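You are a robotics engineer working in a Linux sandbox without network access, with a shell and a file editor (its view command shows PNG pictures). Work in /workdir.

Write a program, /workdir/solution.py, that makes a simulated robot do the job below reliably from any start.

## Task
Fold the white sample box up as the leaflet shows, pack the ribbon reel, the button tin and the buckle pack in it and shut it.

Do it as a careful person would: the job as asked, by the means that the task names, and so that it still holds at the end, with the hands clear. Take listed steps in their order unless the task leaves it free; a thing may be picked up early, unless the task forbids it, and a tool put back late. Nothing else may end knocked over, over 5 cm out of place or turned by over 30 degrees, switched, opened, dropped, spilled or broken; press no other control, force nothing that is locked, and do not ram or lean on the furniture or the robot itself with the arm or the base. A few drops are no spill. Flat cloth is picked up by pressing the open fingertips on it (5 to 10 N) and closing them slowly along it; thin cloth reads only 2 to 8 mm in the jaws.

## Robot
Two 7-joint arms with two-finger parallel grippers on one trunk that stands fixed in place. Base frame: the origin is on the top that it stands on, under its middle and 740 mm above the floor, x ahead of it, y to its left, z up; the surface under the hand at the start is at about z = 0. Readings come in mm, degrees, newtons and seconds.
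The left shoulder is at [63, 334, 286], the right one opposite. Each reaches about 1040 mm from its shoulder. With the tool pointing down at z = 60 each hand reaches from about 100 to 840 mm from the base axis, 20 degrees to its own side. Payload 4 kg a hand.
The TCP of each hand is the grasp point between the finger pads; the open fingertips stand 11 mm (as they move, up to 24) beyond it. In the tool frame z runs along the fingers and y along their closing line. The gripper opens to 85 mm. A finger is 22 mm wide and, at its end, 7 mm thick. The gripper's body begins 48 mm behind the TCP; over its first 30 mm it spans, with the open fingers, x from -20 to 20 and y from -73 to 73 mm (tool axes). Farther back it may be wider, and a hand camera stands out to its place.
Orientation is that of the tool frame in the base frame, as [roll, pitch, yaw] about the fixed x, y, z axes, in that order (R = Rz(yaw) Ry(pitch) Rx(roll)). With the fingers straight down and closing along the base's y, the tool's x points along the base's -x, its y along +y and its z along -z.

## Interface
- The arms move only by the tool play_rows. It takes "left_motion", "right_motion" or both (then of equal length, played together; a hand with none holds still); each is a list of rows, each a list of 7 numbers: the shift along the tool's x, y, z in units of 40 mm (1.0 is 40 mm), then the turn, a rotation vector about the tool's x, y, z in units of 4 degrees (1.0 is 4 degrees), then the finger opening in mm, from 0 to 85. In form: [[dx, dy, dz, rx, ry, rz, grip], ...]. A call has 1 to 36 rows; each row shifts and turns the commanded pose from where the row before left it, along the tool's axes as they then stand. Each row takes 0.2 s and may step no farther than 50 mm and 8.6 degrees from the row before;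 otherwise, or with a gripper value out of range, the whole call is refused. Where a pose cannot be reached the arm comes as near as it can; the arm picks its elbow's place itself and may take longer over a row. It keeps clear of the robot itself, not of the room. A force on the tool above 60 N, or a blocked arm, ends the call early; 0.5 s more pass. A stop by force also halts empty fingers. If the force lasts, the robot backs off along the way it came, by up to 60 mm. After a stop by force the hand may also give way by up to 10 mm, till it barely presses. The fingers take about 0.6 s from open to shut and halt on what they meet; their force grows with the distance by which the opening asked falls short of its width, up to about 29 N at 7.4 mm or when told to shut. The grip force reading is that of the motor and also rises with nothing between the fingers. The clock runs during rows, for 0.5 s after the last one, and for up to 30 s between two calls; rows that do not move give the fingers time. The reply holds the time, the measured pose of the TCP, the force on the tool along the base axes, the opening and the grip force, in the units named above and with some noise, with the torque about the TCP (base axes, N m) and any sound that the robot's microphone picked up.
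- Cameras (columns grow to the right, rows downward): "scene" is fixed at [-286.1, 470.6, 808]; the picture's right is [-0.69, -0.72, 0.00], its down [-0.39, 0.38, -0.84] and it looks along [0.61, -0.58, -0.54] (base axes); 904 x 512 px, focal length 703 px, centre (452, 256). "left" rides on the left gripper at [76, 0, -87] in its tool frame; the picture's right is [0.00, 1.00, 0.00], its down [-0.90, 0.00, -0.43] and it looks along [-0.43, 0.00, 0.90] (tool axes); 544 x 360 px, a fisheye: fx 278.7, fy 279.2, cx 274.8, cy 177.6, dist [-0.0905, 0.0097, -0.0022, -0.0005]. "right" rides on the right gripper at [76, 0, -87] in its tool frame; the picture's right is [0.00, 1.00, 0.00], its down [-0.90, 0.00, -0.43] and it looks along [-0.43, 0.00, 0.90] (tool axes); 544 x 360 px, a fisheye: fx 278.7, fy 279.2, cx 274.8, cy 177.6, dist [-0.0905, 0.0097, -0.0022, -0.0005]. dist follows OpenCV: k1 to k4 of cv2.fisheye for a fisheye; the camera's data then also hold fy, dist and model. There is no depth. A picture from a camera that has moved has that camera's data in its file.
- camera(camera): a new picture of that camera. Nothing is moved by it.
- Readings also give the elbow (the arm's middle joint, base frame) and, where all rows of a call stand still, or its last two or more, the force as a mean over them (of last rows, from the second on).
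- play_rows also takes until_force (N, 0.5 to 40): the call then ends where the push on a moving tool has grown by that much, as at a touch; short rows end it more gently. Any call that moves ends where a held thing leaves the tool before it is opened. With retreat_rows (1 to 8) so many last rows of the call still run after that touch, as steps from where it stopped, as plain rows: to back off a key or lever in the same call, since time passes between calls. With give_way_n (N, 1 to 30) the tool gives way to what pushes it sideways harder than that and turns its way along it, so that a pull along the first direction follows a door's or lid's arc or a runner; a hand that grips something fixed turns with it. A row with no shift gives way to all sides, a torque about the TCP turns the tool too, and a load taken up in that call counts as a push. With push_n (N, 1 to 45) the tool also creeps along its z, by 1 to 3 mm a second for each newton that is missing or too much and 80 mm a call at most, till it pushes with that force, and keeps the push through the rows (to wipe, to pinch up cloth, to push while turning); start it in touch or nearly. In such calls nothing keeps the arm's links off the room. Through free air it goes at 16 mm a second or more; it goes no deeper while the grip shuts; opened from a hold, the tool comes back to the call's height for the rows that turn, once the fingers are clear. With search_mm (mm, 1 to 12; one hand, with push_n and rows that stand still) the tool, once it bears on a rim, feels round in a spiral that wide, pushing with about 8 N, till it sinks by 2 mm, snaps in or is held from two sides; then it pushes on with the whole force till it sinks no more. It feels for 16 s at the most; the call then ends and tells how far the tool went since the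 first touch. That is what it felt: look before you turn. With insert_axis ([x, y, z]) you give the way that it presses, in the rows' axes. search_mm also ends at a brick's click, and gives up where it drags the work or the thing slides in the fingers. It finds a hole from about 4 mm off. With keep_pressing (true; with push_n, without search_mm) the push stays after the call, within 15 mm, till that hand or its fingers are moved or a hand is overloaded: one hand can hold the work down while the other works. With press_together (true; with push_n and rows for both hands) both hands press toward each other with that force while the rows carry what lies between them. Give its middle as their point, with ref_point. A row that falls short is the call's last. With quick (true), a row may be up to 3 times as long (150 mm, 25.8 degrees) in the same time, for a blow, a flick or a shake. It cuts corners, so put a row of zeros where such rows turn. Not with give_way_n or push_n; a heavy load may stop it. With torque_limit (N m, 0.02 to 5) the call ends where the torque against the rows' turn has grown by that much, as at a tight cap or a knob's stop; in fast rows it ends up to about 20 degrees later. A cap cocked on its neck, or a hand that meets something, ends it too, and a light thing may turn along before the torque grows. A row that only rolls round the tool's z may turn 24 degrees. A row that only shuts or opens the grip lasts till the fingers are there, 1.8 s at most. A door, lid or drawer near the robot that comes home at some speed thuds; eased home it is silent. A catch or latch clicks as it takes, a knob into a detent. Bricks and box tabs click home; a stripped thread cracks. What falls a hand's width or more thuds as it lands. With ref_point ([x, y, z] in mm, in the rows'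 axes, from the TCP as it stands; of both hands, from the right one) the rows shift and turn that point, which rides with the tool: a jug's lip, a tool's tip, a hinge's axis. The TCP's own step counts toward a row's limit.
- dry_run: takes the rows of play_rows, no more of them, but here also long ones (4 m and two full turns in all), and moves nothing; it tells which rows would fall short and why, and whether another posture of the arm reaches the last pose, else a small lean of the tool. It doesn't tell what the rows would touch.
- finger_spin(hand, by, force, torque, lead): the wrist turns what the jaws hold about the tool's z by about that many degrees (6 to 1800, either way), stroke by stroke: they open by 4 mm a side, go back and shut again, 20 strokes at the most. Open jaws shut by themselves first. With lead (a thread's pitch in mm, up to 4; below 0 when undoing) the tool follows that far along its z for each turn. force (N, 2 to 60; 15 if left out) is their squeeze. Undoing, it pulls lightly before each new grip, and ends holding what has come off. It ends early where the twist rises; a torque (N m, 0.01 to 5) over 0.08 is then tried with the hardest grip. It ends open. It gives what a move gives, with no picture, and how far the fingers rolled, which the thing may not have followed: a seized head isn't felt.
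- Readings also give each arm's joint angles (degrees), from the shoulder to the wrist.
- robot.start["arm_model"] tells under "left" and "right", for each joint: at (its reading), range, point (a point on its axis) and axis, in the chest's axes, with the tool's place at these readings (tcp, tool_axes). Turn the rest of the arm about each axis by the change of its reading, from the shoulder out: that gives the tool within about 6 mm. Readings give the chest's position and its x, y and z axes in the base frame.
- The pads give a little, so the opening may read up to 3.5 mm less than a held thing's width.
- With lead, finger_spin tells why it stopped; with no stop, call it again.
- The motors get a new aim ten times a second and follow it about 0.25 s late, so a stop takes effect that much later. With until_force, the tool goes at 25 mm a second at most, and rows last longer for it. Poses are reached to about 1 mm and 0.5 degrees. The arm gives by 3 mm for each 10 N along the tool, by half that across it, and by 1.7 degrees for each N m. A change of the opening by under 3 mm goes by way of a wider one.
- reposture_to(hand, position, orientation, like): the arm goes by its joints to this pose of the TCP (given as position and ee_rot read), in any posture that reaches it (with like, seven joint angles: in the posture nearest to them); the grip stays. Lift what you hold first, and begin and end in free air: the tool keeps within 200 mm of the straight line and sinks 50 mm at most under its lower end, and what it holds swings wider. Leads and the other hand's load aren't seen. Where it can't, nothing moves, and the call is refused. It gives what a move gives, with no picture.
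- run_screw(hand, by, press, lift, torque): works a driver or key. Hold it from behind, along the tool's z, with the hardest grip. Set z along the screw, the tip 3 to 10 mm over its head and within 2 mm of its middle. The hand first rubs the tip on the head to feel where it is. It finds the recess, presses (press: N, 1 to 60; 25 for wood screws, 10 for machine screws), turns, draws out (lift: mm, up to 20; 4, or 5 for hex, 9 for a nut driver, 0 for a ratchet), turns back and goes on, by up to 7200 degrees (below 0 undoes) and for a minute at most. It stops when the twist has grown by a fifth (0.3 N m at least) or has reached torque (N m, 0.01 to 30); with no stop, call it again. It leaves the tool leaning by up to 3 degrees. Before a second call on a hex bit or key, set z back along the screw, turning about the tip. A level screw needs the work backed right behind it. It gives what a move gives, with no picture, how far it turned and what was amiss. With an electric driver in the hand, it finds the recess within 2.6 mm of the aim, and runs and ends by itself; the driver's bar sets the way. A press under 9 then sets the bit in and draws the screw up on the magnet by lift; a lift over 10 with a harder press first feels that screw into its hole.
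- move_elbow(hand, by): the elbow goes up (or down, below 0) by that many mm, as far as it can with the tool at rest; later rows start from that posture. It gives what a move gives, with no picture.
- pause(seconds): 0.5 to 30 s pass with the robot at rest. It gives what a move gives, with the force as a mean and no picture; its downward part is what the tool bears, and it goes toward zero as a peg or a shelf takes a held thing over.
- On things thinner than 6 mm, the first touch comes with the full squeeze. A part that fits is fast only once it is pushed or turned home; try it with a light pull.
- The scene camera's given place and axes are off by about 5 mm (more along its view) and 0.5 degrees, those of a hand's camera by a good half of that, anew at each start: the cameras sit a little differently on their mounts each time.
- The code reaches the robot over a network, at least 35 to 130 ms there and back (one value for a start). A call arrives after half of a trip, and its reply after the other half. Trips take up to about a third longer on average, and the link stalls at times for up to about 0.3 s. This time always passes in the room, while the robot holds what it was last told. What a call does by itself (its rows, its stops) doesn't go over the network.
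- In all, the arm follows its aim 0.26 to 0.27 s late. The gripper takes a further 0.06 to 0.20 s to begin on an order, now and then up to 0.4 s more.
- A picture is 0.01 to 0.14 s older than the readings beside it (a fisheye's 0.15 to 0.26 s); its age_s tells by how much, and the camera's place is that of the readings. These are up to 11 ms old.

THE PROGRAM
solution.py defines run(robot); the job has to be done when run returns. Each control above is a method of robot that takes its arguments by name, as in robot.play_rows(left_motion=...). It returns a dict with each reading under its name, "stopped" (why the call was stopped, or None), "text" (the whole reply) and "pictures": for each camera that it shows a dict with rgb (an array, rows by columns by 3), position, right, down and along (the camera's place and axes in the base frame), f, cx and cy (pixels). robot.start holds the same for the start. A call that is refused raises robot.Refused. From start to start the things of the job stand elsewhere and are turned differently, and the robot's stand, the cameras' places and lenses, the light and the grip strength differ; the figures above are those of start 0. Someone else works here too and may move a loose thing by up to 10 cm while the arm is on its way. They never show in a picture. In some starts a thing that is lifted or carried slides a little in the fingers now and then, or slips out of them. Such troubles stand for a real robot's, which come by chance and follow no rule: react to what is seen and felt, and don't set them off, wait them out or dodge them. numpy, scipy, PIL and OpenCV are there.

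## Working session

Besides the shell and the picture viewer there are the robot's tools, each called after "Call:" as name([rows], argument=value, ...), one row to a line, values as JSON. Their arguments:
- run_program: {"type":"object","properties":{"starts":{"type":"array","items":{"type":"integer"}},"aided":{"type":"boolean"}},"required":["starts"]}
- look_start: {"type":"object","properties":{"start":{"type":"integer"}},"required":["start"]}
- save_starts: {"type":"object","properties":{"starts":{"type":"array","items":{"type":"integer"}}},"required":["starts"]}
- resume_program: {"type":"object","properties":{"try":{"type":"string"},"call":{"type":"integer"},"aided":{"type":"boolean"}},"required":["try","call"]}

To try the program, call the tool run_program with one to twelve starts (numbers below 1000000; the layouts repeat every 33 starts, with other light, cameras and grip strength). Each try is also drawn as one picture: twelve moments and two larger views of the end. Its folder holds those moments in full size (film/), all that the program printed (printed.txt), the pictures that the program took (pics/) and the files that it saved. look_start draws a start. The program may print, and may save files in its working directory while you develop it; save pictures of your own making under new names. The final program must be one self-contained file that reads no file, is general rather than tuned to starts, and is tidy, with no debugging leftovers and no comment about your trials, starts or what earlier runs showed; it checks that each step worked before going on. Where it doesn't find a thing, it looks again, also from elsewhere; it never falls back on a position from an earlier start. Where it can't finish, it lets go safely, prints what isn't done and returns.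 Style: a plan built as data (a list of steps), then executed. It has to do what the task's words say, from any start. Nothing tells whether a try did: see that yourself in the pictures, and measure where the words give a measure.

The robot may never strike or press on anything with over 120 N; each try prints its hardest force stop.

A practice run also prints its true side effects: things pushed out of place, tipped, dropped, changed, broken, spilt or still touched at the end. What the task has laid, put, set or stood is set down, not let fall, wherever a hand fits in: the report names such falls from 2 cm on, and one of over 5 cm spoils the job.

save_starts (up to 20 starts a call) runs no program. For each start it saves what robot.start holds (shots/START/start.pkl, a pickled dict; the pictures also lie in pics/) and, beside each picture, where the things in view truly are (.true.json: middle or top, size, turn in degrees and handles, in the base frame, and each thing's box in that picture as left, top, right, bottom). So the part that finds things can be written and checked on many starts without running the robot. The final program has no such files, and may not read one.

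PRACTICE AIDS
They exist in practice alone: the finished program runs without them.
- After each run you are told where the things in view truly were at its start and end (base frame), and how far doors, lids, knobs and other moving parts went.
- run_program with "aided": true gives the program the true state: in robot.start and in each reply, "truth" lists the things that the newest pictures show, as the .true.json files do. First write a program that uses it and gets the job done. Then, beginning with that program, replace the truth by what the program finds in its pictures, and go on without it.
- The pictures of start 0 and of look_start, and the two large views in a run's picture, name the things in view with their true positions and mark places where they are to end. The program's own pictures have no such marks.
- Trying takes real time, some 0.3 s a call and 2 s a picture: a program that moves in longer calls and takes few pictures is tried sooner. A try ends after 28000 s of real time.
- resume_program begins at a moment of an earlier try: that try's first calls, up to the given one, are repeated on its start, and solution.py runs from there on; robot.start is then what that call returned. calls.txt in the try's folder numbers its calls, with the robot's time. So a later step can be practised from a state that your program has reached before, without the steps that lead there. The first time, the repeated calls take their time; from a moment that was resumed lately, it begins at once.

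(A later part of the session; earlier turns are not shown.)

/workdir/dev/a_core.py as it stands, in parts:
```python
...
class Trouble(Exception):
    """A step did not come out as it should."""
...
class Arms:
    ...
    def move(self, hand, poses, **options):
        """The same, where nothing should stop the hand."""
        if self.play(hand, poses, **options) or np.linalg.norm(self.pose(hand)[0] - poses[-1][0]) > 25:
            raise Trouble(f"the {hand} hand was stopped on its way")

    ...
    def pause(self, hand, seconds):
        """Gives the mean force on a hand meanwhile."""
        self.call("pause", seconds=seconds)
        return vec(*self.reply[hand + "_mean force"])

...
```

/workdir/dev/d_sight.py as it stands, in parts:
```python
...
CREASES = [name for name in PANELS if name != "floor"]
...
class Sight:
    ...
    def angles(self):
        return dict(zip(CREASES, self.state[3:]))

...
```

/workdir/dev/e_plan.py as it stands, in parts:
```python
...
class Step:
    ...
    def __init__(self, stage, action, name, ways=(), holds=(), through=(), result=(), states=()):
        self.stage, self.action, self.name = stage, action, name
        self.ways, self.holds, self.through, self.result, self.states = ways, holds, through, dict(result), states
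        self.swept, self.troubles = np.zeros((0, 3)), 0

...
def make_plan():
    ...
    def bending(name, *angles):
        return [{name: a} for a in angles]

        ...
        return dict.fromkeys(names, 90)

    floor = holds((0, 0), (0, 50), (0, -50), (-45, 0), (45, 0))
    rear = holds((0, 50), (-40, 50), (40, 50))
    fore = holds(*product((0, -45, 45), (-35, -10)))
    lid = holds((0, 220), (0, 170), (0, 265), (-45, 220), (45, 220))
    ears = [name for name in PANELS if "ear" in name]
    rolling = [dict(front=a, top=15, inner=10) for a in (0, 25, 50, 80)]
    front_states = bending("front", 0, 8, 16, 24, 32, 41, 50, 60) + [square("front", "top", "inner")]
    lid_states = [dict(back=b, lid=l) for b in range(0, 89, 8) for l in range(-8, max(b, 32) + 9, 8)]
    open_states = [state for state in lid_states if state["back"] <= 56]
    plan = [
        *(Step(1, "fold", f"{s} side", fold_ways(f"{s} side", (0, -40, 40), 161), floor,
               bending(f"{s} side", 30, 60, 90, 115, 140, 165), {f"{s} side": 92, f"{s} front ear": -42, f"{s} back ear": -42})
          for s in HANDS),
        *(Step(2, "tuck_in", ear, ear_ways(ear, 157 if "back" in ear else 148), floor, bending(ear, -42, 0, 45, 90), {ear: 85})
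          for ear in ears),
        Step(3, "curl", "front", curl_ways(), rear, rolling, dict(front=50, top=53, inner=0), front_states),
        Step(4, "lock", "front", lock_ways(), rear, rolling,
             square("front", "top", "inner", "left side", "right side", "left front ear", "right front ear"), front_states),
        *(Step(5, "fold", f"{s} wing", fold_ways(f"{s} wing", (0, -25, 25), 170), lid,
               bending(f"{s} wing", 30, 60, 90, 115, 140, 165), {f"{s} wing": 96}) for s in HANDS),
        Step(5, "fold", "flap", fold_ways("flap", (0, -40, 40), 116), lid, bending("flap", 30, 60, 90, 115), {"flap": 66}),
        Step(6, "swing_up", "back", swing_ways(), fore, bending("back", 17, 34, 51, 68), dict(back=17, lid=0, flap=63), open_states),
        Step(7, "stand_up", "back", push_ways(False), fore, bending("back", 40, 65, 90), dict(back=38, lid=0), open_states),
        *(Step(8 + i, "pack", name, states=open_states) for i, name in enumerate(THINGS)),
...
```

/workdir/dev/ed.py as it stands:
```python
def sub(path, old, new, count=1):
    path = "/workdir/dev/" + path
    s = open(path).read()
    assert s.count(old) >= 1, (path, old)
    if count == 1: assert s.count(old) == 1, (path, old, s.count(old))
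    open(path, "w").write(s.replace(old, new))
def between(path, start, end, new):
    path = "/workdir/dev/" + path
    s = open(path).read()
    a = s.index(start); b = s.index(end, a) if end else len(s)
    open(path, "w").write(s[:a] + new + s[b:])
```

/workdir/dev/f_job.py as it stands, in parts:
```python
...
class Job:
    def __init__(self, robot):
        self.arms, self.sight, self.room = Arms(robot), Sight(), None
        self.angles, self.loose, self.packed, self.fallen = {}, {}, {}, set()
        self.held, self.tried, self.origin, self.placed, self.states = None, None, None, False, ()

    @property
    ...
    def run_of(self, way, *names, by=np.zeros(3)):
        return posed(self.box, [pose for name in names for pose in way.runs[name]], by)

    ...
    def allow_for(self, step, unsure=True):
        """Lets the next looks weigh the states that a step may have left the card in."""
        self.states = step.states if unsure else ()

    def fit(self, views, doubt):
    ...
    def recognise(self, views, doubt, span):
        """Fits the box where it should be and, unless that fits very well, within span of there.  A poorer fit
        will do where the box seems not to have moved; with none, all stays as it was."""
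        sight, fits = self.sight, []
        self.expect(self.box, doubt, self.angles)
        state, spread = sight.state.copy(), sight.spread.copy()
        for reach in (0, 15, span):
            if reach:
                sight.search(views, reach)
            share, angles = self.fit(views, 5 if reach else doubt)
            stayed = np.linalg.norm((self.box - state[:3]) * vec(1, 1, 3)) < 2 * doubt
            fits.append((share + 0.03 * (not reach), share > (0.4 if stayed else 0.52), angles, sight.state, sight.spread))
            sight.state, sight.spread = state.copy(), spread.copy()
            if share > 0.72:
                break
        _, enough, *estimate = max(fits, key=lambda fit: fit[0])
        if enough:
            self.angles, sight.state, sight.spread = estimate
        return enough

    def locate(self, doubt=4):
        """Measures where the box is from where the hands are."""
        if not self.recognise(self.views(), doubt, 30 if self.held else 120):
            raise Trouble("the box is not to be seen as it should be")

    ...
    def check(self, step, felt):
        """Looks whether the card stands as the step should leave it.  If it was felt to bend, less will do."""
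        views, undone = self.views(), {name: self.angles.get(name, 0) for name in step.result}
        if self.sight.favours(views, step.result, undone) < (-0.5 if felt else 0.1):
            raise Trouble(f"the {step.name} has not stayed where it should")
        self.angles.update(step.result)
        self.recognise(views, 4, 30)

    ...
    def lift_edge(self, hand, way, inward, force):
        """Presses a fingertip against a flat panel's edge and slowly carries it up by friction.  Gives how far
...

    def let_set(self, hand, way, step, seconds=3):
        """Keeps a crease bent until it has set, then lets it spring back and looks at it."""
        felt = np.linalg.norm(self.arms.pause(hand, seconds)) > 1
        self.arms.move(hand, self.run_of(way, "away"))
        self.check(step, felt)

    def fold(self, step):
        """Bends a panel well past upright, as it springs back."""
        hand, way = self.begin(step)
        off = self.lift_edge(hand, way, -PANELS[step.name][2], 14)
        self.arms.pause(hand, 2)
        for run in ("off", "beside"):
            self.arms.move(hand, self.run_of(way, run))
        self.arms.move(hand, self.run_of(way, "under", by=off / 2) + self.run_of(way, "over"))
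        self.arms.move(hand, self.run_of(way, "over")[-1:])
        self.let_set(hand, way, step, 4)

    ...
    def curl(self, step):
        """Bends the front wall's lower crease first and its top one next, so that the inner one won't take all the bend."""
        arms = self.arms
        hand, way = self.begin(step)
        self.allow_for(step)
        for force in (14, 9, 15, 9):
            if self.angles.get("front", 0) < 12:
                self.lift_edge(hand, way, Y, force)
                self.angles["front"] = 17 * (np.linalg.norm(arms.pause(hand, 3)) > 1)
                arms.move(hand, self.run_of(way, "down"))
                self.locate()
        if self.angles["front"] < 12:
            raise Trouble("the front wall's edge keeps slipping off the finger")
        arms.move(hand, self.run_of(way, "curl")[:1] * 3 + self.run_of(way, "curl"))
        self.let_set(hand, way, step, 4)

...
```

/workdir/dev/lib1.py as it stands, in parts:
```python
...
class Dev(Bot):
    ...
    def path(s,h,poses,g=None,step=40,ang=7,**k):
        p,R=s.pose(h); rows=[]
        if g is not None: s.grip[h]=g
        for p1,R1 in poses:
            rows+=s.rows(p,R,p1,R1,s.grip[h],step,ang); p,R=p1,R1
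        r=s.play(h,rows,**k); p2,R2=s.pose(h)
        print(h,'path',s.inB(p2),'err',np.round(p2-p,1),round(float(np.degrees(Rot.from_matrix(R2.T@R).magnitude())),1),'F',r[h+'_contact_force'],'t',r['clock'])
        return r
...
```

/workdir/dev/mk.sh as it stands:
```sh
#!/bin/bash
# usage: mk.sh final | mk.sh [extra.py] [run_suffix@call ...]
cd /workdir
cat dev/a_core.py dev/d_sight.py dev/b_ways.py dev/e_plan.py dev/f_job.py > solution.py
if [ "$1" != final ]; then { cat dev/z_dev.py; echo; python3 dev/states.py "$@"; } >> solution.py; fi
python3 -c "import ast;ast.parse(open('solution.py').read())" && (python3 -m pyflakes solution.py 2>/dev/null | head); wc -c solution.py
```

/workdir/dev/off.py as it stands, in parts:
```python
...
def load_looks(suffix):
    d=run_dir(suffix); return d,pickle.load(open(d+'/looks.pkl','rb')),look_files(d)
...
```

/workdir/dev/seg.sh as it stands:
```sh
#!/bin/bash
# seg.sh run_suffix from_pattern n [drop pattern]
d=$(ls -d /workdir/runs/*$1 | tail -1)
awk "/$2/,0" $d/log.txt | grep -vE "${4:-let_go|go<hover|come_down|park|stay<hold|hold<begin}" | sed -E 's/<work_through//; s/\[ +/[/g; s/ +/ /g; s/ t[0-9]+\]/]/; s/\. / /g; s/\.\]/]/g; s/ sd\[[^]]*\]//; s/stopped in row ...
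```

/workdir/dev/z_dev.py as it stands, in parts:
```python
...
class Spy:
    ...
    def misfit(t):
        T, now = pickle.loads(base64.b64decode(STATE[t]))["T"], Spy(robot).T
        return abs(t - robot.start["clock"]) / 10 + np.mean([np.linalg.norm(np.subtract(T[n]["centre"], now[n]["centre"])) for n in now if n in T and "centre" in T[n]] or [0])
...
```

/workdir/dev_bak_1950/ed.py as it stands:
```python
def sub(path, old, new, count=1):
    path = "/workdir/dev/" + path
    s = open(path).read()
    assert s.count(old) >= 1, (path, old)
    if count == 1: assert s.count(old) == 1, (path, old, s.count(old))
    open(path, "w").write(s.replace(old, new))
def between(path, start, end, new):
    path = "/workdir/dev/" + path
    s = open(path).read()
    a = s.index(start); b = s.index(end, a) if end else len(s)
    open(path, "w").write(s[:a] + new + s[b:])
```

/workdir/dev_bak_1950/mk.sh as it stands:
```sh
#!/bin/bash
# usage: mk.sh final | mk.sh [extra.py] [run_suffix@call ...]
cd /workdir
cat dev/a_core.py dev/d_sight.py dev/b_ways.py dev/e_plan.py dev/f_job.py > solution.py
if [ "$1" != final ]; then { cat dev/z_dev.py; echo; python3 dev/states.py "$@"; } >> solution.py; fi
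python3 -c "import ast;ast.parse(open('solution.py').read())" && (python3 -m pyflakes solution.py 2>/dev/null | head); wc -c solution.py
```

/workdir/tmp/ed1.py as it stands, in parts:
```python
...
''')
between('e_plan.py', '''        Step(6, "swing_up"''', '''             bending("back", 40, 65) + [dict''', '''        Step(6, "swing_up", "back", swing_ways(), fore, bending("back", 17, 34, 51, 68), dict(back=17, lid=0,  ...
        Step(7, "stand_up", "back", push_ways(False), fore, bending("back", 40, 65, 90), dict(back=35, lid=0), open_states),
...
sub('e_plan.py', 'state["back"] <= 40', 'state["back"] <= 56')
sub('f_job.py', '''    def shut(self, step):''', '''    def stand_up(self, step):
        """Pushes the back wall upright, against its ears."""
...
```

```bash
cd /workdir && cp -r dev dev_bak_2100 && python3 - <<'EOF'
import sys; sys.path.insert(0,'/workdir/dev')
from ed import *
between('f_job.py', '    def let_set(self, hand, way, step, seconds=3):', '    def fold(self, step):', '''    def resisted(self, hand, seconds):
        """Keeps a crease bent until it has set, and tells whether its spring was felt."""
        return np.linalg.norm(self.arms.pause(hand, seconds)) > 1

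    def let_set(self, hand, way, step, seconds=3):
        """Lets a bent crease set and spring back, and looks at it."""
        step.begun = self.resisted(hand, seconds)
        self.arms.move(hand, self.run_of(way, "away"))
        self.check(step, step.begun)

''')
between('f_job.py', '''        self.allow_for(step)
        for force in (14, 9, 15, 9):''', '''        arms.move(hand, self.run_of(way, "curl")[:1] * 3''', '''        for force in (14, 9, 15, 9):
            if not step.begun:
                self.lift_edge(hand, way, Y, force)
                step.begun = self.resisted(hand, 3)
                self.angles.update(front=17 * step.begun, top=9)
                arms.move(hand, self.run_of(way, "down"))
                self.locate()
        if not step.begun:
            raise Trouble("the front wall's edge keeps slipping off the finger")
''')
sub('e_plan.py', 'self.swept, self.troubles = np.zeros((0, 3)), 0', 'self.swept, self.troubles, self.begun = np.zeros((0, 3)), 0, False')
sub('e_plan.py', '''    front_states = bending(''', '''    curl_states = [dict(front=a, top=a + 3) for a in (0, 8, 17, 28, 39, 50)]
    front_states = bending(''')
sub('e_plan.py', 'dict(front=50, top=53, inner=0), front_states)', 'dict(front=50, top=53, inner=0), curl_states)')
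EOF
W=200 dev/seg.sh 085_start88 "== shut" 90 'let_go|go<hover|stay<hold|hold<begin|reach<|<reach|raise_el|come_down|travel'
```

```text
== shut: lid at call 597, box [227.1 0.1 -13.9]
 fit@603 share 0.56 n416 moved[1.5 -0.3 -0 ] ERR[1.5 2.8 0.1] 
 search moved [-0.4 -4.4 -0.1]
 fit@603 share 0.53 n415 moved[1.7 0.8 0.1] ERR[1.4 -0.5 0.1] 
 search moved [0 -7 0]
 fit@603 share 0.60 n411 moved[1.2 3.3 0.1] ERR[1.3 -0.6 0.2] 
 fit@612 share 0.39 n266 moved[2.2 2.7 -0.6] ERR[3.5 1.1 -0.3] 
 search moved [-3.6 -8.5 -2.5]
 fit@612 share 0.22 n273 moved[1.4 1.8 0.7] ERR[-1 -8.3 -1.5] 
 search moved [-3.5 -9 -2.4]
 fit@612 share 0.23 n277 moved[1.9 3.3 0.6] ERR[-0.3 -7.3 -1.6] 
!! shut: Trouble the box is not to be seen as it should be
 [613] release<start_afresh L[43.3 325.5 263.3] F[-0 -0.3 0.2] g0 H19 | 
 likeliest {'back': 32, 'lid': 16} true {'back': 40, 'lid': 6}
 fit@620 share 0.64 n331 moved[-3.4 3.3 -0.6] ERR[-2.1 1.7 -0.4] lid:15/6
 search moved [-1.1 -0.2 -0.5]
 likeliest {'back': 32, 'lid': 16} true {'back': 40, 'lid': 6}
 fit@620 share 0.63 n331 moved[-2.3 3.5 -0.1] ERR[-2.1 1.6 -0.4] lid:15/6
 search moved [-1 -3 -0.3]
 likeliest {'back': 32, 'lid': 16} true {'back': 40, 'lid': 6}
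 fit@620 share 0.63 n354 moved[-2.2 6.2 -0.3] ERR[-1.9 1.6 -0.4] lid:15/6
== shut: lid at call 620, box [224.9 -0.3 -14.4]
 likeliest {} true {'back': 40, 'lid': 6}
 fit@625 share 0.62 n372 moved[0.8 1 0.1] ERR[-1.3 2.7 -0.3] 
 search moved [2 -3.4 0.4]
 likeliest {} true {'back': 40, 'lid': 6}
 fit@625 share 0.61 n352 moved[-0.9 4.4 -0.2] ERR[-1 2.7 -0.2] 
 search moved [0 -2 0]
 likeliest {} true {'back': 40, 'lid': 6}
 fit@625 share 0.61 n346 moved[0.9 3 0.2] ERR[-1.2 2.7 -0.2] 
 likeliest {'back': 40, 'lid': 8} true {'back': 40, 'lid': 6}
 fit@634 share 0.36 n325 moved[-0.3 0.3 0.5] ERR[-1.6 3 0.2] 
 search moved [-1.4 -12.4 1.1]
 likeliest {'back': 48, 'lid': -8} true {'back': 40, 'lid': 6}
 fit@634 share 0.35 n285 moved[0.6 6.9 -0.3] ERR[-2.1 -2.8 0.5] back:49/40 lid:-6/6
 search moved [-2 -8.8 0.6]
 likeliest {} true {'back': 40, 'lid': 6}
 fit@634 share 0.35 n319 moved[2 1.8 0.9] ERR[-1.4 -4.3 1.2] lid:14/6
!! shut: Trouble the box is not to be seen as it should be
 [635] release<start_afresh L[45.3 325.3 264 ] F[0.1 0.2 0 ] g0 H21 | 
 likeliest {'back': 40, 'lid': 8} true {'back': 39, 'lid': 6}
 fit@642 share 0.53 n351 moved[-0.4 -1.8 0.3] ERR[-1.7 0.9 -0 ] 
 search moved [2.1 -3.1 0.8]
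 likeliest {} true {'back': 39, 'lid': 6}
 fit@642 share 0.54 n352 moved[-2.2 1 -0.6] ERR[-1.4 0.6 -0.1] lid:15/6
 search moved [0 0 0]
 likeliest {'back': 40, 'lid': 8} true {'back': 39, 'lid': 6}
 fit@642 share 0.51 n372 moved[-0.4 -1.6 0.2] ERR[-1.7 1.1 -0 ] 
== shut: lid at call 642, box [225.3 -1.1 -14 ]
 likeliest {'back': 32, 'lid': 16} true {'back': 39, 'lid': 6}
 fit@651 share 0.64 n350 moved[0.8 1.9 -0.1] ERR[-1 2.8 -0.2] 
 search moved [2.1 0.5 0.1]
 likeliest {} true {'back': 39, 'lid': 6}
 fit@651 share 0.60 n349 moved[-1 1.3 -0.3] ERR[-0.6 2.7 -0.2] 
 search moved [0 -2 0]
 likeliest {'back': 32, 'lid': 16} true {'back': 39, 'lid': 6}
 fit@651 share 0.63 n351 moved[0.9 3.8 -0.1] ERR[-0.9 2.7 -0.1] 
 likeliest {'back': 40, 'lid': 8} true {'back': 39, 'lid': 6}
 fit@659 share 0.40 n326 moved[-0.6 0.2 0.4] ERR[-1.6 3 0.2] 
 search moved [-1.8 -7.5 0.1]
 likeliest {} true {'back': 39, 'lid': 6}
 fit@659 share 0.35 n333 moved[-0.3 1.5 0.5] ERR[-3.1 -3.2 0.4] lid:13/6
 search moved [-1.2 -7.8 0.2]
 likeliest {} true {'back': 39, 'lid': 6}
 fit@659 share 0.30 n323 moved[-1.3 -1.4 0.5] ERR[-3.5 -6.3 0.6] back:33/39 lid:15/6
!! shut: Trouble the box is not to be seen as it should be
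 [660] release<start_afresh L[45.5 327.7 264.1] F[0.2 0.2 -0.1] g0 H19 | 
 likeliest {'back': 40, 'lid': 8} true {'back': 39, 'lid': 6}
 fit@667 share 0.59 n333 moved[2.8 -2.3 1 ] ERR[1.8 0.5 0.9] 
 search moved [1.8 -4.1 1.1]
 likeliest {} true {'back': 39, 'lid': 6}
 fit@667 share 0.58 n336 moved[1 1.7 0.1] ERR[1.7 0.4 1.1] lid:15/6
 search moved [3 0 1.3]
 likeliest {'back': 40, 'lid': 8} true {'back': 39, 'lid': 6}
 fit@667 share 0.59 n332 moved[-0 -2.2 -0.2] ERR[2 0.5 1 ] 
== shut: lid at call 667, box [228.8 -1.5 -13.1]
 likeliest {} true {'back': 39, 'lid': 6}
 fit@672 share 0.56 n346 moved[-1.9 2.3 -0.8] ERR[-0.1 2.8 0 ] 
 search moved [-1.2 1.4 -0.8]
 likeliest {} true {'back': 39, 'lid': 6}
 fit@672 share 0.59 n339 moved[-1.2 1.2 -0.2] ERR[-0.6 3.1 -0.2] 
 search moved [-3 -2 -1]
 likeliest {'back': 32, 'lid': 16} true {'back': 39, 'lid': 6}
 fit@672 share 0.61 n348 moved[-0 4.5 -0.1] ERR[-1.2 3 -0.2] 
 likeliest {'back': 40, 'lid': 8} true {'back': 39, 'lid': 6}
 fit@681 share 0.37 n330 moved[-0.4 -0.2 0.4] ERR[-1.6 2.9 0.2] 
 search moved [0.4 -8 1.2]
 likeliest {} true {'back': 39, 'lid': 6}
 fit@681 share 0.31 n324 moved[1.3 0.7 0.8] ERR[0.5 -4.2 1.7] lid:15/6
 search moved [0.5 -6.2 0.6]
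```

```bash
cd /workdir && ls runs/085_start88/pics | tail -50 | tr '\n' ' '; ls tmp/*.py | tr '\n' ' '; cat dev/off.py | head -80
```

```text
656_scene.json 656_scene.png 663_left.json 663_left.png 664_right.json 664_right.png 665_scene.json 665_scene.png 670_left.json 670_left.png 672_right.json 672_right.png 673_scene.json 673_scene.png 680_left.json 680_left.png 681_right.json 681_right.png 682_scene.json 682_scene.png 688_left.json 688_left.png 689_right.json 689_right.png 690_scene.json 690_scene.png 695_left.json 695_left.png 697_right.json 697_right.png 698_scene.json 698_scene.png 701_left.json 701_left.png 702_right.json 702_right.png 703_scene.json 703_scene.png 710_left.json 710_left.png 711_right.json 711_right.png 712_scene.json 712_scene.png 735_left.json 735_left.png 737_right.json 737_right.png 738_scene.json 738_scene.png tmp/bench.py tmp/bench2.py tmp/c1.py tmp/c2.py tmp/c3.py tmp/col.py tmp/col2.py tmp/cs.py tmp/ed1.py tmp/ed2.py tmp/ed3.py tmp/ed4.py tmp/exp36.py tmp/exp37.py tmp/exp38.py tmp/exp39.py tmp/exp50.py tmp/feas.py tmp/folds.py tmp/g.py tmp/leaf.py tmp/lk.py tmp/lv.py tmp/lz.py tmp/maps.py tmp/ps.py tmp/q.py tmp/q1.py tmp/q2.py tmp/q3.py tmp/q4.py tmp/r1.py tmp/r2.py tmp/r3.py tmp/r4.py tmp/r5.py tmp/r6.py tmp/r7.py tmp/rp.py tmp/rt.py tmp/s1.py tmp/sh.py tmp/sheet.py tmp/st.py tmp/t1.py tmp/t2.py tmp/t20.py tmp/t21.py tmp/t3.py tmp/t4.py tmp/t5.py tmp/t6.py tmp/t7.py tmp/v1.py tmp/v2.py tmp/v3.py tmp/x_up.py """offline harness"""
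import sys,glob,json,pickle,time,re; sys.path.insert(0,'/workdir/dev')
from layouts import *
for f in ('a_core','d_sight','b_ways','e_plan'): exec(open(f'/workdir/dev/{f}.py').read())
np.set_printoptions(precision=1,suppress=True,linewidth=200)
def data(f):
    c=json.load(open(f[:-4]+'.json')); c['rgb']=np.ascontiguousarray(cv2.imread(f)[...,::-1]); return c
CAM_AT=vec(76,0,-87); CAM_AX=np.array([[0,1,0],[-0.903,0,-0.43],[-0.43,0,0.903]])
def tool_of(c):
    R=np.array([c[k] for k in ('right','down','along')]).T@CAM_AX
    return vec(*c['position'])-R@CAM_AT,R
def balls_of(tools,gap=85):
    out=[FIXED_BALLS]
    for h,(p,R) in tools.items():
        out.append(np.c_[arm_centres(h,hand_centres(p[None],R[None],gap),posture(h,p[None],R[None])[1])[0],ARM_RADII])
    return np.vstack(out)
def survey_views(n):
    fs=sorted(glob.glob(f'/workdir/runs/048_start{n}/pics/*.png')); cs=[(f[:-4].split('_')[-1],data(f)) for f in fs]
    tools={h:tool_of(c) for h,c in cs[:2]}; views=[]
    for i,(h,c) in enumerate(cs):
        if i==3: tools['right']=tool_of(cs[6][1])
        if h in HANDS: tools[h]=tool_of(c)
        views.append(View(h,c,balls_of(tools)))
    return views
def true_pose(T):
    b=T['white sample box']; pts=[(vec(0,0),vec(*b['centre'][:2]))]
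    for k,(x,y) in {'lid':(0,219.05),'lid flap':(0,322),'inner wall':(0,-169.5),'right side':(122.25,0),'left side':(-122.25,0),'front wall':(0,-112.1),'back wall':(0,112.1),'wall top':(0,-141)}.items():
        if 'white sample box '+k in T: pts.append((vec(x,y),vec(*T['white sample box '+k]['centre'][:2])))
    a,c=(np.array(v) for v in zip(*pts)); A=(a-a.mean(0))@vec(1,0)+1j*((a-a.mean(0))@vec(0,1)); C=(c-c.mean(0))@np.array([1,1j])
    yaw=np.degrees(np.angle((C*A.conj()).sum())) if len(a)>2 else b['yaw']
    return vec(*(c.mean(0)-spin(yaw)[:2,:2]@a.mean(0)),yaw)
def diff(a,b): return vec(a[0]-b[0],a[1]-b[1],wrap(a[2]-b[2]))
SURVEYS=(33,34,35,36,38,42,43,47,49,50,55,64)
ROOMS=(0,1,2,3,5,9,10,14,16,17,22,31)
def load_room(n):
    d=pickle.load(open(f'/workdir/tmp/room{n}.pkl','rb')); return Room(d['table'],d['leaflet'],d['board'],d['clutter']),d
def draw_room(room,boxes=(),label='',scale=3.0,pts=()):
    nx,ny=int(800/scale),int(460/scale)
    G=place(room.table,np.mgrid[-nx:nx,-ny:ny,:1][...,0].transpose(1,2,0)*scale)
    im=np.dstack([room.look_up(room.plan,G),room.look_up(room.space,G+20*Z),room.look_up(room.space,G+120*Z)]).transpose(1,0,2)[::-1]
    im=np.ascontiguousarray((np.clip(im,0,8)*20+70).astype(np.uint8))
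    px=lambda p:(unplace(room.table,p)[...,:2]/scale*vec(1,-1)+vec(nx,ny))
    cv2.polylines(im,[px(place(room.table,np.c_[TABLE,np.zeros(4)])).astype(np.int32)],True,(0,0,0))
    for h in HANDS:
        cv2.circle(im,tuple(px(SHOULDER[h]).astype(int)),int(715/scale),(0,140,0) if h=='left' else (160,0,160)); cv2.putText(im,h[0].upper(),tuple(px(SHOULDER[h]).astype(int)+[-5,5]),0,0.5,(255,255,255),2)
    cv2.arrowedLine(im,tuple(px(vec(0,0,0)).astype(int)),tuple(px(vec(120,0,0)).astype(int)),(0,0,0))
    for pose,col in boxes:
        for name,(*_,o) in PANELS.items(): cv2.polylines(im,[px(place(pose,np.c_[o,np.zeros(len(o))])).astype(np.int32)],True,col,2 if name=='floor' else 1)
    for p,col in pts: cv2.circle(im,tuple(px(vec(p[0],p[1],0)).astype(int)),1,col,-1)
    cv2.putText(im,label,(5,ny*2-6),0,0.55,(0,0,255),2)
    return im
def sheet(tiles,k=3,f='/workdir/tmp/col.png'):
    while len(tiles)%k: tiles.append(tiles[0]*0)
    cv2.imwrite(f,np.vstack([np.hstack(tiles[i:i+k]) for i in range(0,len(tiles),k)]))
def run_dir(suffix): return sorted(glob.glob(f'/workdir/runs/*{suffix}'))[-1]
def look_files(d):
    calls=[int(l.split()[0]) for l in open(d+'/calls.txt') if 'camera' in l]
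    fs=[f for f in sorted(glob.glob(d+'/pics/*.png'),key=lambda f:int(f.split('/')[-1].split('_')[0])) if '/000_' not in f]
    return dict(zip(calls[-len(fs):],fs))
def load_looks(suffix):
    d=run_dir(suffix); return d,pickle.load(open(d+'/looks.pkl','rb')),look_files(d)
def views_of(l,files): return [View(c,data(files[k]),b) for c,k,b in zip(l['cams'],l['calls'],l['balls'])]
def room_of(d): return Room(*pickle.load(open(sorted(glob.glob(d+'/state*.pkl'))[0],'rb'))['room'])
def sight_of(l,true=False,room=None):
    s=Sight(); s.room=room; s.state,s.spread,s.table_green=l['state'].copy(),l['spread'].copy(),l['green']
    if true:
        for n in CREASES:
            if n in l['T']: s.state[3+CREASES.index(n)]=l['T'][n]['now']
    return s
```

```bash
cd /workdir && cat tmp/lk.py; echo ----; cat tmp/bench2.py
```

```text
import sys; sys.path.insert(0,'/workdir/dev')
from off import *
rows=[]
for a in sys.argv[1:]:
    suf,c=a.split('@'); d,L,files=load_looks(suf); room=room_of(d)
    l=[l for l in L if l['count']==int(c)][0]; V=views_of(l,files); s=sight_of(l,room=room)
    print(a,s.fit(V)); tiles=[]
    for v,k in zip(V,l['calls']):
        im=cv2.imread(files[k]); im=np.clip(im*1.25,0,255).astype(np.uint8); pts,nrm=s.outline(v)
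        if len(nrm):
            at=s.pixels(v,place(s.box,pts(s.state))); off,_,n=s.edges(v,3); print('  ',v.camera,'in view',n,'edges',len(off),'agree',(abs(off)<1.5).sum())
            good=getattr(s,'dbg',None)
            steps=np.arange(-5,5.1,.5); lines=np.exp(v.read(v.light,at[:,None]+steps[:,None]*nrm[:,None])); seen=np.isfinite(lines).all(1); lines=np.nan_to_num(lines,nan=1)
            fall=(lines[:,:-4]-lines[:,4:])/lines.max(1,keepdims=True); mid=fall[:,5:-5]
            for p,se,f,g in zip(at+3*nrm,seen,mid.max(1),mid.min(1)):
                if se: cv2.circle(im,tuple(np.round(p).astype(int)),1,(0,200,0) if f>.05 else (255,0,0) if g<-.05 else (0,0,255),-1)
        tiles.append(cv2.resize(im,(im.shape[1]*360//im.shape[0],360),interpolation=cv2.INTER_AREA))
    rows.append(np.hstack(tiles)[:,:1724])
cv2.imwrite('/workdir/tmp/col.png',np.vstack(rows))
----
"""bench.py variant.py runs... : replays the fits of runs, carrying the mount estimate"""
import sys; sys.path.insert(0,'/workdir/dev')
from off import *
if sys.argv[1]!='-': exec(open(sys.argv[1]).read())
for suf in sys.argv[2:]:
    d,L,files=load_looks(suf); room=room_of(d); keep=None; E=[];S=[];W=[];done=set(); t0=time.time()
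    for l in L:
        if l['count'] in done or 'box' not in l['seen']: continue
        done.add(l['count']); b=l['T']['box']; tb=vec(*b['centre'][:2],b['yaw'])
        if np.hypot(*diff(l['state'][:3],tb)[:2])>9 or max(abs(l['T'][n]['now']-l['state'][3+CREASES.index(n)]) for n in ('back','lid','front') if n in l['T'])>25: continue
        V=views_of(l,files); s=sight_of(l,room=room if keep is not None else room); m=3+len(CREASES)
        if keep is not None: s.state[m:]=keep[0]; s.spread[m:,:]=0; s.spread[:,m:]=0; s.spread[m:,m:]=keep[1]
        st,sp=s.state.copy(),s.spread.copy()
        sh,n=s.fit(V); e=diff(s.box,tb); E.append(np.hypot(*e[:2])); S.append(sh); (E[-1]>3.2 or sh<.55) and print(l['count'],l['step'],'prior',diff(st,tb),'err',e,'%.2f'%sh,n,{k:(round(a),round(l['T'][k]['now'])) for k,a in s.angles.items() if k in l['seen'] and abs(a-l['T'][k]['now'])>4},b['tilt'])
        if sh>.45 or keep is None: keep=s.state[m:].copy(),s.spread[m:,m:].copy()
        if len(E)%4==0:
            s.state,s.spread=st,sp; s.state[:2]=tb[:2]+16*heading(tb[2]+45*(len(E)//4))[:2]; sh,n=s.fit(V)
            if np.hypot(*diff(s.box,tb)[:2])>6: W.append(sh)
    print(suf,len(E),'err 50/90/max',np.percentile(E,[50,90,100]),'share min/10/50 %.2f %.2f %.2f'%tuple(np.percentile(S,[0,10,50])),'wrong',len(W),'50/max %.2f %.2f'%tuple(np.percentile(W,[50,100])),'t%.0f'%(time.time()-t0),flush=True)
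```

```bash
cd /workdir && python3 tmp/lk.py 085_start88@612 085_start88@620
```

```text
085_start88@612 (np.float64(0.38721804511278196), np.int64(266))
   left in view 73 edges 18 agree 7
   right in view 92 edges 45 agree 45
   scene in view 105 edges 68 agree 55
085_start88@620 (np.float64(0.6374622356495468), np.int64(331))
   left in view 105 edges 82 agree 74
   right in view 99 edges 66 agree 62
   scene in view 129 edges 100 agree 76
```

View /workdir/tmp/col.png

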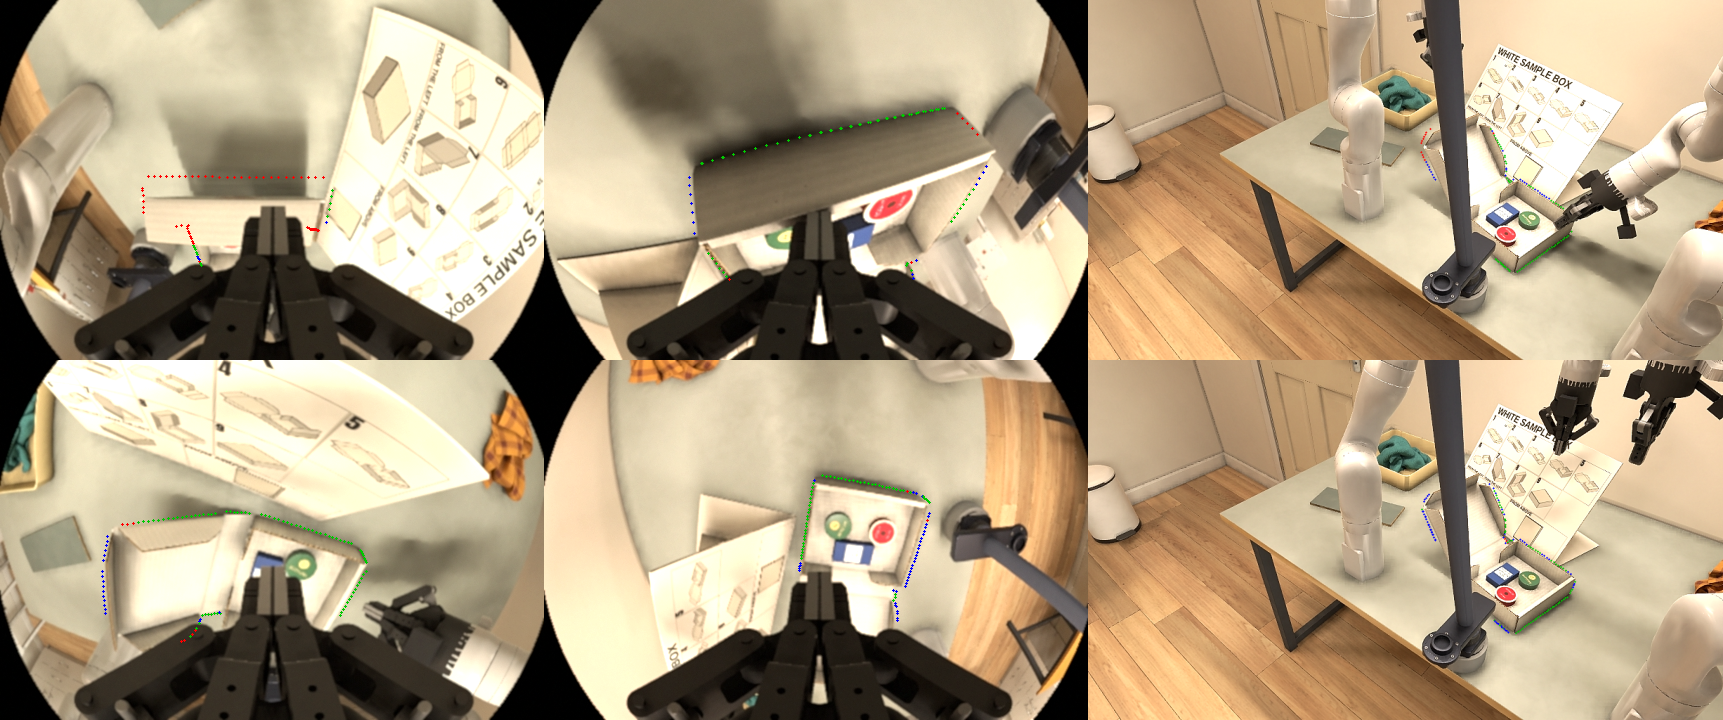

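```bash
cd /workdir && python3 tmp/lk.py 085_start88@634 085_start88@659; python3 - <<'EOF'
import sys; sys.path.insert(0,'/workdir/dev')
from off import *
d,L,files=load_looks('085_start88')
l=[l for l in L if l['count']==634][0]
print({n:(round(l['state'][3+i]),round(l['T'][n]['now'])) for i,n in enumerate(CREASES) if n in l['T']})
EOF
```

```text
085_start88@634 (np.float64(0.3569230769230769), np.int64(325))
   left in view 112 edges 38 agree 25
   right in view 96 edges 38 agree 31
   scene in view 117 edges 84 agree 58
085_start88@659 (np.float64(0.39570552147239263), np.int64(326))
   left in view 112 edges 45 agree 35
   right in view 97 edges 40 agree 30
   scene in view 117 edges 86 agree 65
{'front': (90, 90), 'top': (90, 89), 'inner': (90, 90), 'back': (40, 40), 'lid': (8, 6), 'flap': (63, 65), 'left side': (90, 90), 'left wing': (96, 98), 'left front ear': (90, 90), 'left back ear': (85, 88), 'right side': (90, 90), 'right wing': (96, 98), 'right front ear': (90, 90), 'right back ear': (85, 88)}
```

View /workdir/tmp/col.png

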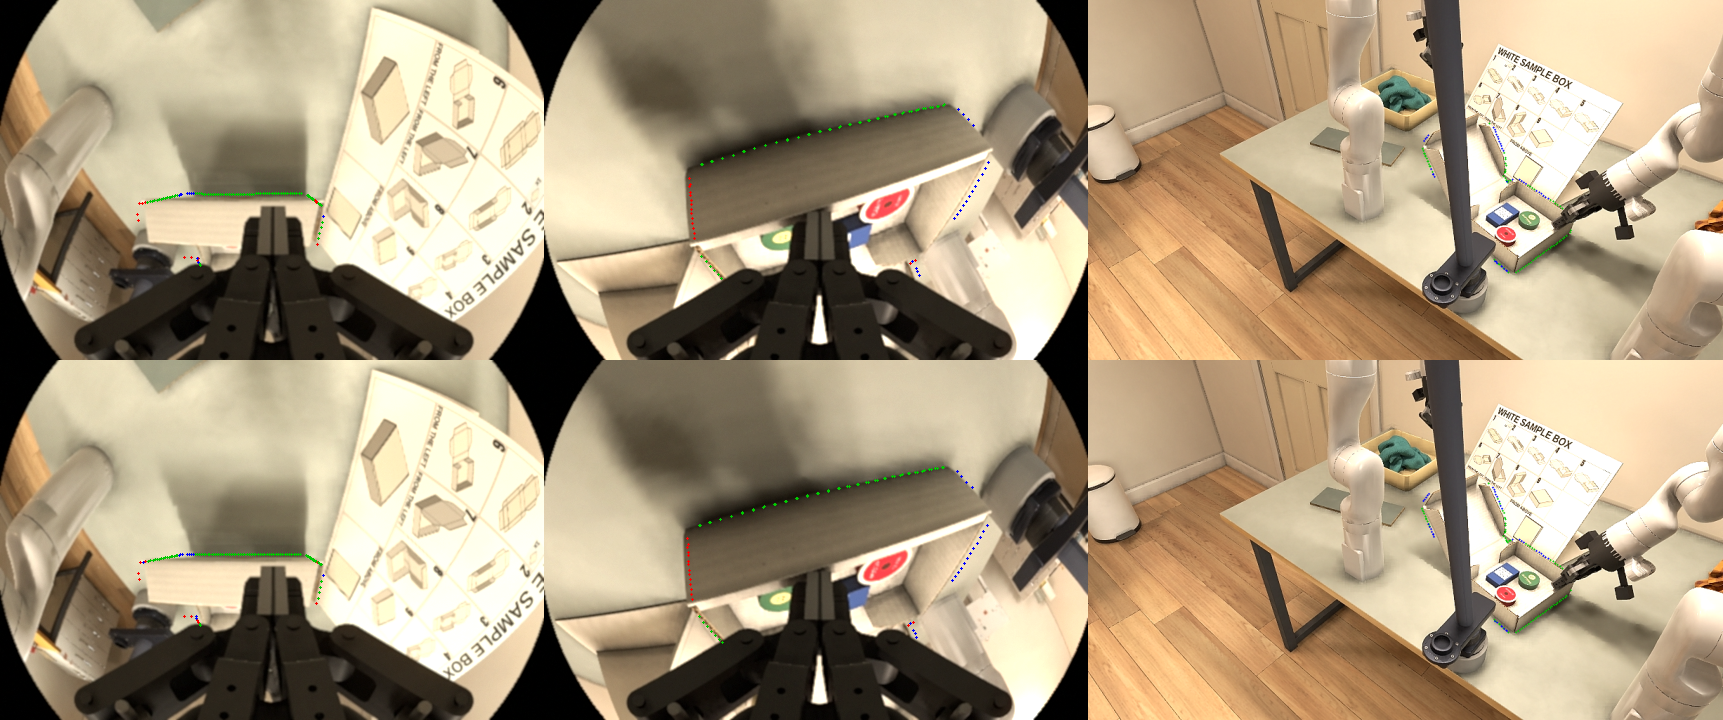

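```bash
cd /workdir && python3 - <<'EOF'
import sys; sys.path.insert(0,'/workdir/dev')
from ed import *
sub('f_job.py', '''        """Lets the next looks weigh the states that a step may have left the card in."""
        self.states = step.states if unsure else ()
''', '''        """Lets the next looks weigh the states that a step may have left the card in.  When a step is tried
        again, a poorer fit will do, as a camera close to the card magnifies each misfit."""
        self.states = step.states if unsure else ()
        self.poorest = 0.4 - 0.04 * min(step.troubles, 2)
''')
sub('f_job.py', 'share > (0.4 if stayed else 0.52)', 'share > (self.poorest if stayed else 0.52)')
sub('f_job.py', '''        self.held, self.tried, self.origin, self.placed, self.states = None, None, None, False, ()
''', '''        self.held, self.tried, self.origin, self.placed = None, None, None, False
        self.states, self.poorest = (), 0.4
''')
EOF
dev/mk.sh
```

```text
113909 solution.py
```

Call:
run_program(starts=[77,83,79,81,84,85,89,90,94,95,96,98], aided=true)

```text
start 77: the program ran to its end; ended at 832 s after 595 calls; force stops 0; side effects: none; picture: runs/086_start77/film.png
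truly, at the start (base frame, mm): white sample box middle [168.0, 135.0, 2.0], turned 9.0 degrees; ribbon reel middle [266.0, -120.0, 19.0], turned 114.0 degrees; white sample box inside top [168.0, 137.0, 3.0], turned 9.0 degrees; button tin middle [188.0, -155.0, 18.0], turned 114.0 degrees; buckle pack middle [99.0, -195.0, 18.0], turned 114.0 degrees; white sample box right side middle [289.0, 154.0, 2.0], turned to 0.0 degrees (shut 90.0, open 0.0); white sample box right front ear middle [306.0, 43.0, 2.0], turned to -0.0 degrees (shut 90.0, open 0.0); white sample box right back ear middle [272.0, 264.0, 2.0], turned to 0.0 degrees (shut 90.0, open 0.0); trimmings board middle [179.0, -159.0, 5.0], turned 114.0 degrees; white sample box front wall middle [185.0, 24.0, 2.0], turned to -0.0 degrees (shut 90.0, open 0.0); white sample box wall top middle [190.0, -4.0, 2.0], turned to -0.0 degrees (shut 90.0, open 0.0); white sample box right lid wing middle [245.0, 372.0, 2.0], turned to 0.0 degrees (shut 90.0, open 0.0); white sample box inner wall middle [194.0, -32.0, 2.0], turned to -0.0 degrees (shut 90.0, open 0.0); white sample box back wall middle [151.0, 246.0, 2.0], turned to -0.0 degrees (shut 90.0, open 0.0)
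truly, at the end (base frame, mm): white sample box middle [248.0, 321.0, 2.0], turned 164.0 degrees; white sample box wall top middle [272.0, 401.0, 53.0], turned to 87.7 degrees (shut 90.0, open 0.0); white sample box front wall middle [273.0, 404.0, 27.0], turned to 89.4 degrees (shut 90.0, open 0.0); white sample box inner wall middle [271.0, 397.0, 28.0], turned to 91.5 degrees (shut 90.0, open 0.0); white sample box back wall middle [224.0, 237.0, 27.0], turned to 89.1 degrees (shut 90.0, open 0.0); white sample box lid middle [247.0, 315.0, 49.0], turned to 93.3 degrees (shut 90.0, open 0.0); white sample box left lid wing middle [333.0, 292.0, 29.0], turned to 97.4 degrees (shut 90.0, open 0.0); white sample box left side middle [341.0, 293.0, 27.0], turned to 90.0 degrees (shut 90.0, open 0.0); white sample box right side middle [156.0, 348.0, 27.0], turned to 89.5 degrees (shut 90.0, open 0.0); trimmings board middle [179.0, -159.0, 5.0], turned 114.0 degrees
truly, parts that move: white sample box right side turns from 90 (shut) to 0 (open) degrees: 0 at the start, 0 to 160.6 on the way, 89.5 at the end; white sample box right front ear turns from 90 (shut) to 0 (open) degrees: -0 at the start, -77.3 to 142.4 on the way, 89.6 at the end; white sample box right back ear turns from 90 (shut) to 0 (open) degrees: 0 at the start, -77.2 to 153.5 on the way, 89.5 at the end; white sample box front wall turns from 90 (shut) to 0 (open) degrees: -0 at the start, -0.1 to 90.1 on the way, 89.4 at the end; white sample box wall top turns from 90 (shut) to 0 (open) degrees: -0 at the start, -0 to 97.2 on the way, 87.7 at the end; white sample box right lid wing turns from 90 (shut) to 0 (open) degrees: 0 at the start, 0 to 169.2 on the way, 98.3 at the end; white sample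 box inner wall turns from 90 (shut) to 0 (open) degrees: -0 at the start, -1.5 to 108.6 on the way, 91.5 at the end; white sample box back wall turns from 90 (shut) to 0 (open) degrees: -0 at the start, -0.4 to 90.5 on the way, 89.1 at the end
The box is folded, packed and shut.
calls 595 t832 cpu73 slides 4 maxerr 2.1 short 0

start 83: the program ran to its end; ended at 977 s after 639 calls; force stops 0; side effects: none; picture: runs/086_start83/film.png
truly, at the start (base frame, mm): white sample box middle [267.0, -305.0, 2.0], turned 11.0 degrees; ribbon reel middle [283.0, -792.0, 19.0], turned 32.0 degrees; white sample box inside top [266.0, -304.0, 3.0], turned 11.0 degrees; button tin middle [238.0, -720.0, 18.0], turned 32.0 degrees; buckle pack middle [186.0, -637.0, 18.0], turned 32.0 degrees; teal t-shirt middle [-128.0, -804.0, 36.0]; sample basket middle [-120.0, -800.0, 30.0], turned 90.0 degrees; trimmings board middle [232.0, -712.0, 5.0], turned 32.0 degrees; white sample box right back ear middle [366.0, -173.0, 2.0], turned to 0.0 degrees (shut 90.0, open 0.0); white sample box right lid wing middle [335.0, -66.0, 2.0], turned to 0.0 degrees (shut 90.0, open 0.0); white sample box right side middle [387.0, -283.0, 2.0], turned to 0.0 degrees (shut 90.0, open 0.0); white sample box back wall middle [246.0, -195.0, 2.0], turned to -0.0 degrees (shut 90.0, open 0.0); white sample box lid middle [226.0, -90.0, 2.0], turned to 0.0 degrees (shut 90.0, open 0.0); white sample box right front ear middle [407.0, -393.0, 2.0], turned to -0.0 degrees (shut 90.0, open 0.0); white sample box lid flap middle [207.0, 11.0, 2.0], turned to 0.0 degrees (shut 90.0, open 0.0)
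truly, at the end (base frame, mm): white sample box wall top middle [337.0, -75.0, 52.0], turned to 92.4 degrees (shut 90.0, open 0.0); white sample box front wall middle [337.0, -78.0, 27.0], turned to 89.5 degrees (shut 90.0, open 0.0); white sample box inner wall middle [336.0, -71.0, 27.0], turned to 86.8 degrees (shut 90.0, open 0.0); white sample box lid flap middle [336.0, -67.0, 25.0], turned to 85.1 degrees (shut 90.0, open 0.0); white sample box lid middle [324.0, 15.0, 49.0], turned to 94.6 degrees (shut 90.0, open 0.0); white sample box left side middle [230.0, -6.0, 27.0], turned to 90.0 degrees (shut 90.0, open 0.0); white sample box right side middle [421.0, 21.0, 27.0], turned to 89.8 degrees (shut 90.0, open 0.0); white sample box back wall middle [313.0, 94.0, 27.0], turned to 87.7 degrees (shut 90.0, open 0.0)
truly, parts that move: white sample box right back ear turns from 90 (shut) to 0 (open) degrees: 0 at the start, -71 to 158.4 on the way, 89.5 at the end; white sample box right lid wing turns from 90 (shut) to 0 (open) degrees: 0 at the start, 0 to 168.9 on the way, 98.2 at the end; white sample box right side turns from 90 (shut) to 0 (open) degrees: 0 at the start, 0 to 158.7 on the way, 89.8 at the end; white sample box back wall turns from 90 (shut) to 0 (open) degrees: -0 at the start, -0.2 to 90.6 on the way, 87.7 at the end; white sample box lid turns from 90 (shut) to 0 (open) degrees: 0 at the start, -0.5 to 94.6 on the way, 94.6 at the end; white sample box right front ear turns from 90 (shut) to 0 (open) degrees: -0 at the start, -71 to 139.3 on the way, 89.6 at the end; white sample box lid flap turns from 90 (shut) to 0 (open) degrees: 0 at the start, 0 to 114.3 on the way, 85.1 at the end; white sample box left lid wing turns from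 90 (shut) to 0 (open) degrees: 0 at the start, 0 to 170.6 on the way, 99.3 at the end
The box is folded, packed and shut.
calls 639 t977 cpu113 slides 1 maxerr 3.8 short 1; 115:lsfo:the left side has not stayed where it sh; 534:bppa:the right hand does not reach its pose

start 79: the program ran to its end; ended at 981 s after 685 calls; force stops 0; side effects: none; picture: runs/086_start79/film.png
truly, at the start (base frame, mm): white sample box middle [216.0, 144.0, 2.0], turned 11.0 degrees; ribbon reel middle [237.0, -158.0, 19.0], turned 86.0 degrees; white sample box inside top [216.0, 145.0, 3.0], turned 11.0 degrees; button tin middle [152.0, -152.0, 18.0], turned 86.0 degrees; buckle pack middle [55.0, -145.0, 18.0], turned 86.0 degrees; white sample box right front ear middle [358.0, 57.0, 2.0], turned to -0.0 degrees (shut 90.0, open 0.0); white sample box right side middle [336.0, 167.0, 2.0], turned to -0.0 degrees (shut 90.0, open 0.0); white sample box front wall middle [238.0, 34.0, 2.0], turned to -0.0 degrees (shut 90.0, open 0.0); white sample box wall top middle [243.0, 5.0, 2.0], turned to -0.0 degrees (shut 90.0, open 0.0); white sample box inner wall middle [249.0, -23.0, 2.0], turned to -0.0 degrees (shut 90.0, open 0.0); white sample box right back ear middle [314.0, 277.0, 2.0], turned to 0.0 degrees (shut 90.0, open 0.0); white sample box back wall middle [194.0, 254.0, 2.0], turned to -0.0 degrees (shut 90.0, open 0.0); white sample box right lid wing middle [283.0, 384.0, 2.0], turned to 0.0 degrees (shut 90.0, open 0.0); white sample box left front ear middle [118.0, 10.0, 2.0], turned to -0.0 degrees (shut 90.0, open 0.0)
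truly, at the end (base frame, mm): white sample box middle [242.0, 290.0, 2.0], turned 14.0 degrees; white sample box right lid wing middle [328.0, 314.0, 29.0], turned to 97.4 degrees (shut 90.0, open 0.0); white sample box right side middle [336.0, 313.0, 27.0], turned to 89.5 degrees (shut 90.0, open 0.0); white sample box lid middle [240.0, 295.0, 49.0], turned to 92.5 degrees (shut 90.0, open 0.0); white sample box back wall middle [221.0, 375.0, 27.0], turned to 89.8 degrees (shut 90.0, open 0.0); white sample box wall top middle [261.0, 209.0, 53.0], turned to 88.8 degrees (shut 90.0, open 0.0); white sample box inner wall middle [260.0, 213.0, 28.0], turned to 90.4 degrees (shut 90.0, open 0.0); white sample box front wall middle [262.0, 206.0, 27.0], turned to 89.4 degrees (shut 90.0, open 0.0); white sample box left side middle [148.0, 268.0, 27.0], turned to 91.1 degrees (shut 90.0, open 0.0)
truly, parts that move: white sample box right front ear turns from 90 (shut) to 0 (open) degrees: -0 at the start, -74.6 to 144.9 on the way, 89.6 at the end; white sample box right side turns from 90 (shut) to 0 (open) degrees: -0 at the start, -0 to 159.8 on the way, 89.5 at the end; white sample box front wall turns from 90 (shut) to 0 (open) degrees: -0 at the start, -0.1 to 90.7 on the way, 89.4 at the end; white sample box wall top turns from 90 (shut) to 0 (open) degrees: -0 at the start, -0 to 97.5 on the way, 88.8 at the end; white sample box inner wall turns from 90 (shut) to 0 (open) degrees: -0 at the start, -1.6 to 108 on the way, 90.4 at the end; white sample box right back ear turns from 90 (shut) to 0 (open) degrees: 0 at the start, -74.5 to 156.7 on the way, 89.6 at the end; white sample box back wall turns from 90 (shut) to 0 (open) degrees: -0 at the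 start, -0.3 to 90.5 on the way, 89.8 at the end; white sample box right lid wing turns from 90 (shut) to 0 (open) degrees: 0 at the start, 0 to 167.8 on the way, 97.4 at the end
The box is folded, packed and shut.
calls 685 t980 cpu95 slides 4 maxerr 2.7 short 0

start 81: the program ran to its end; ended at 777 s after 512 calls; force stops 0; side effects: none; picture: runs/086_start81/film.png
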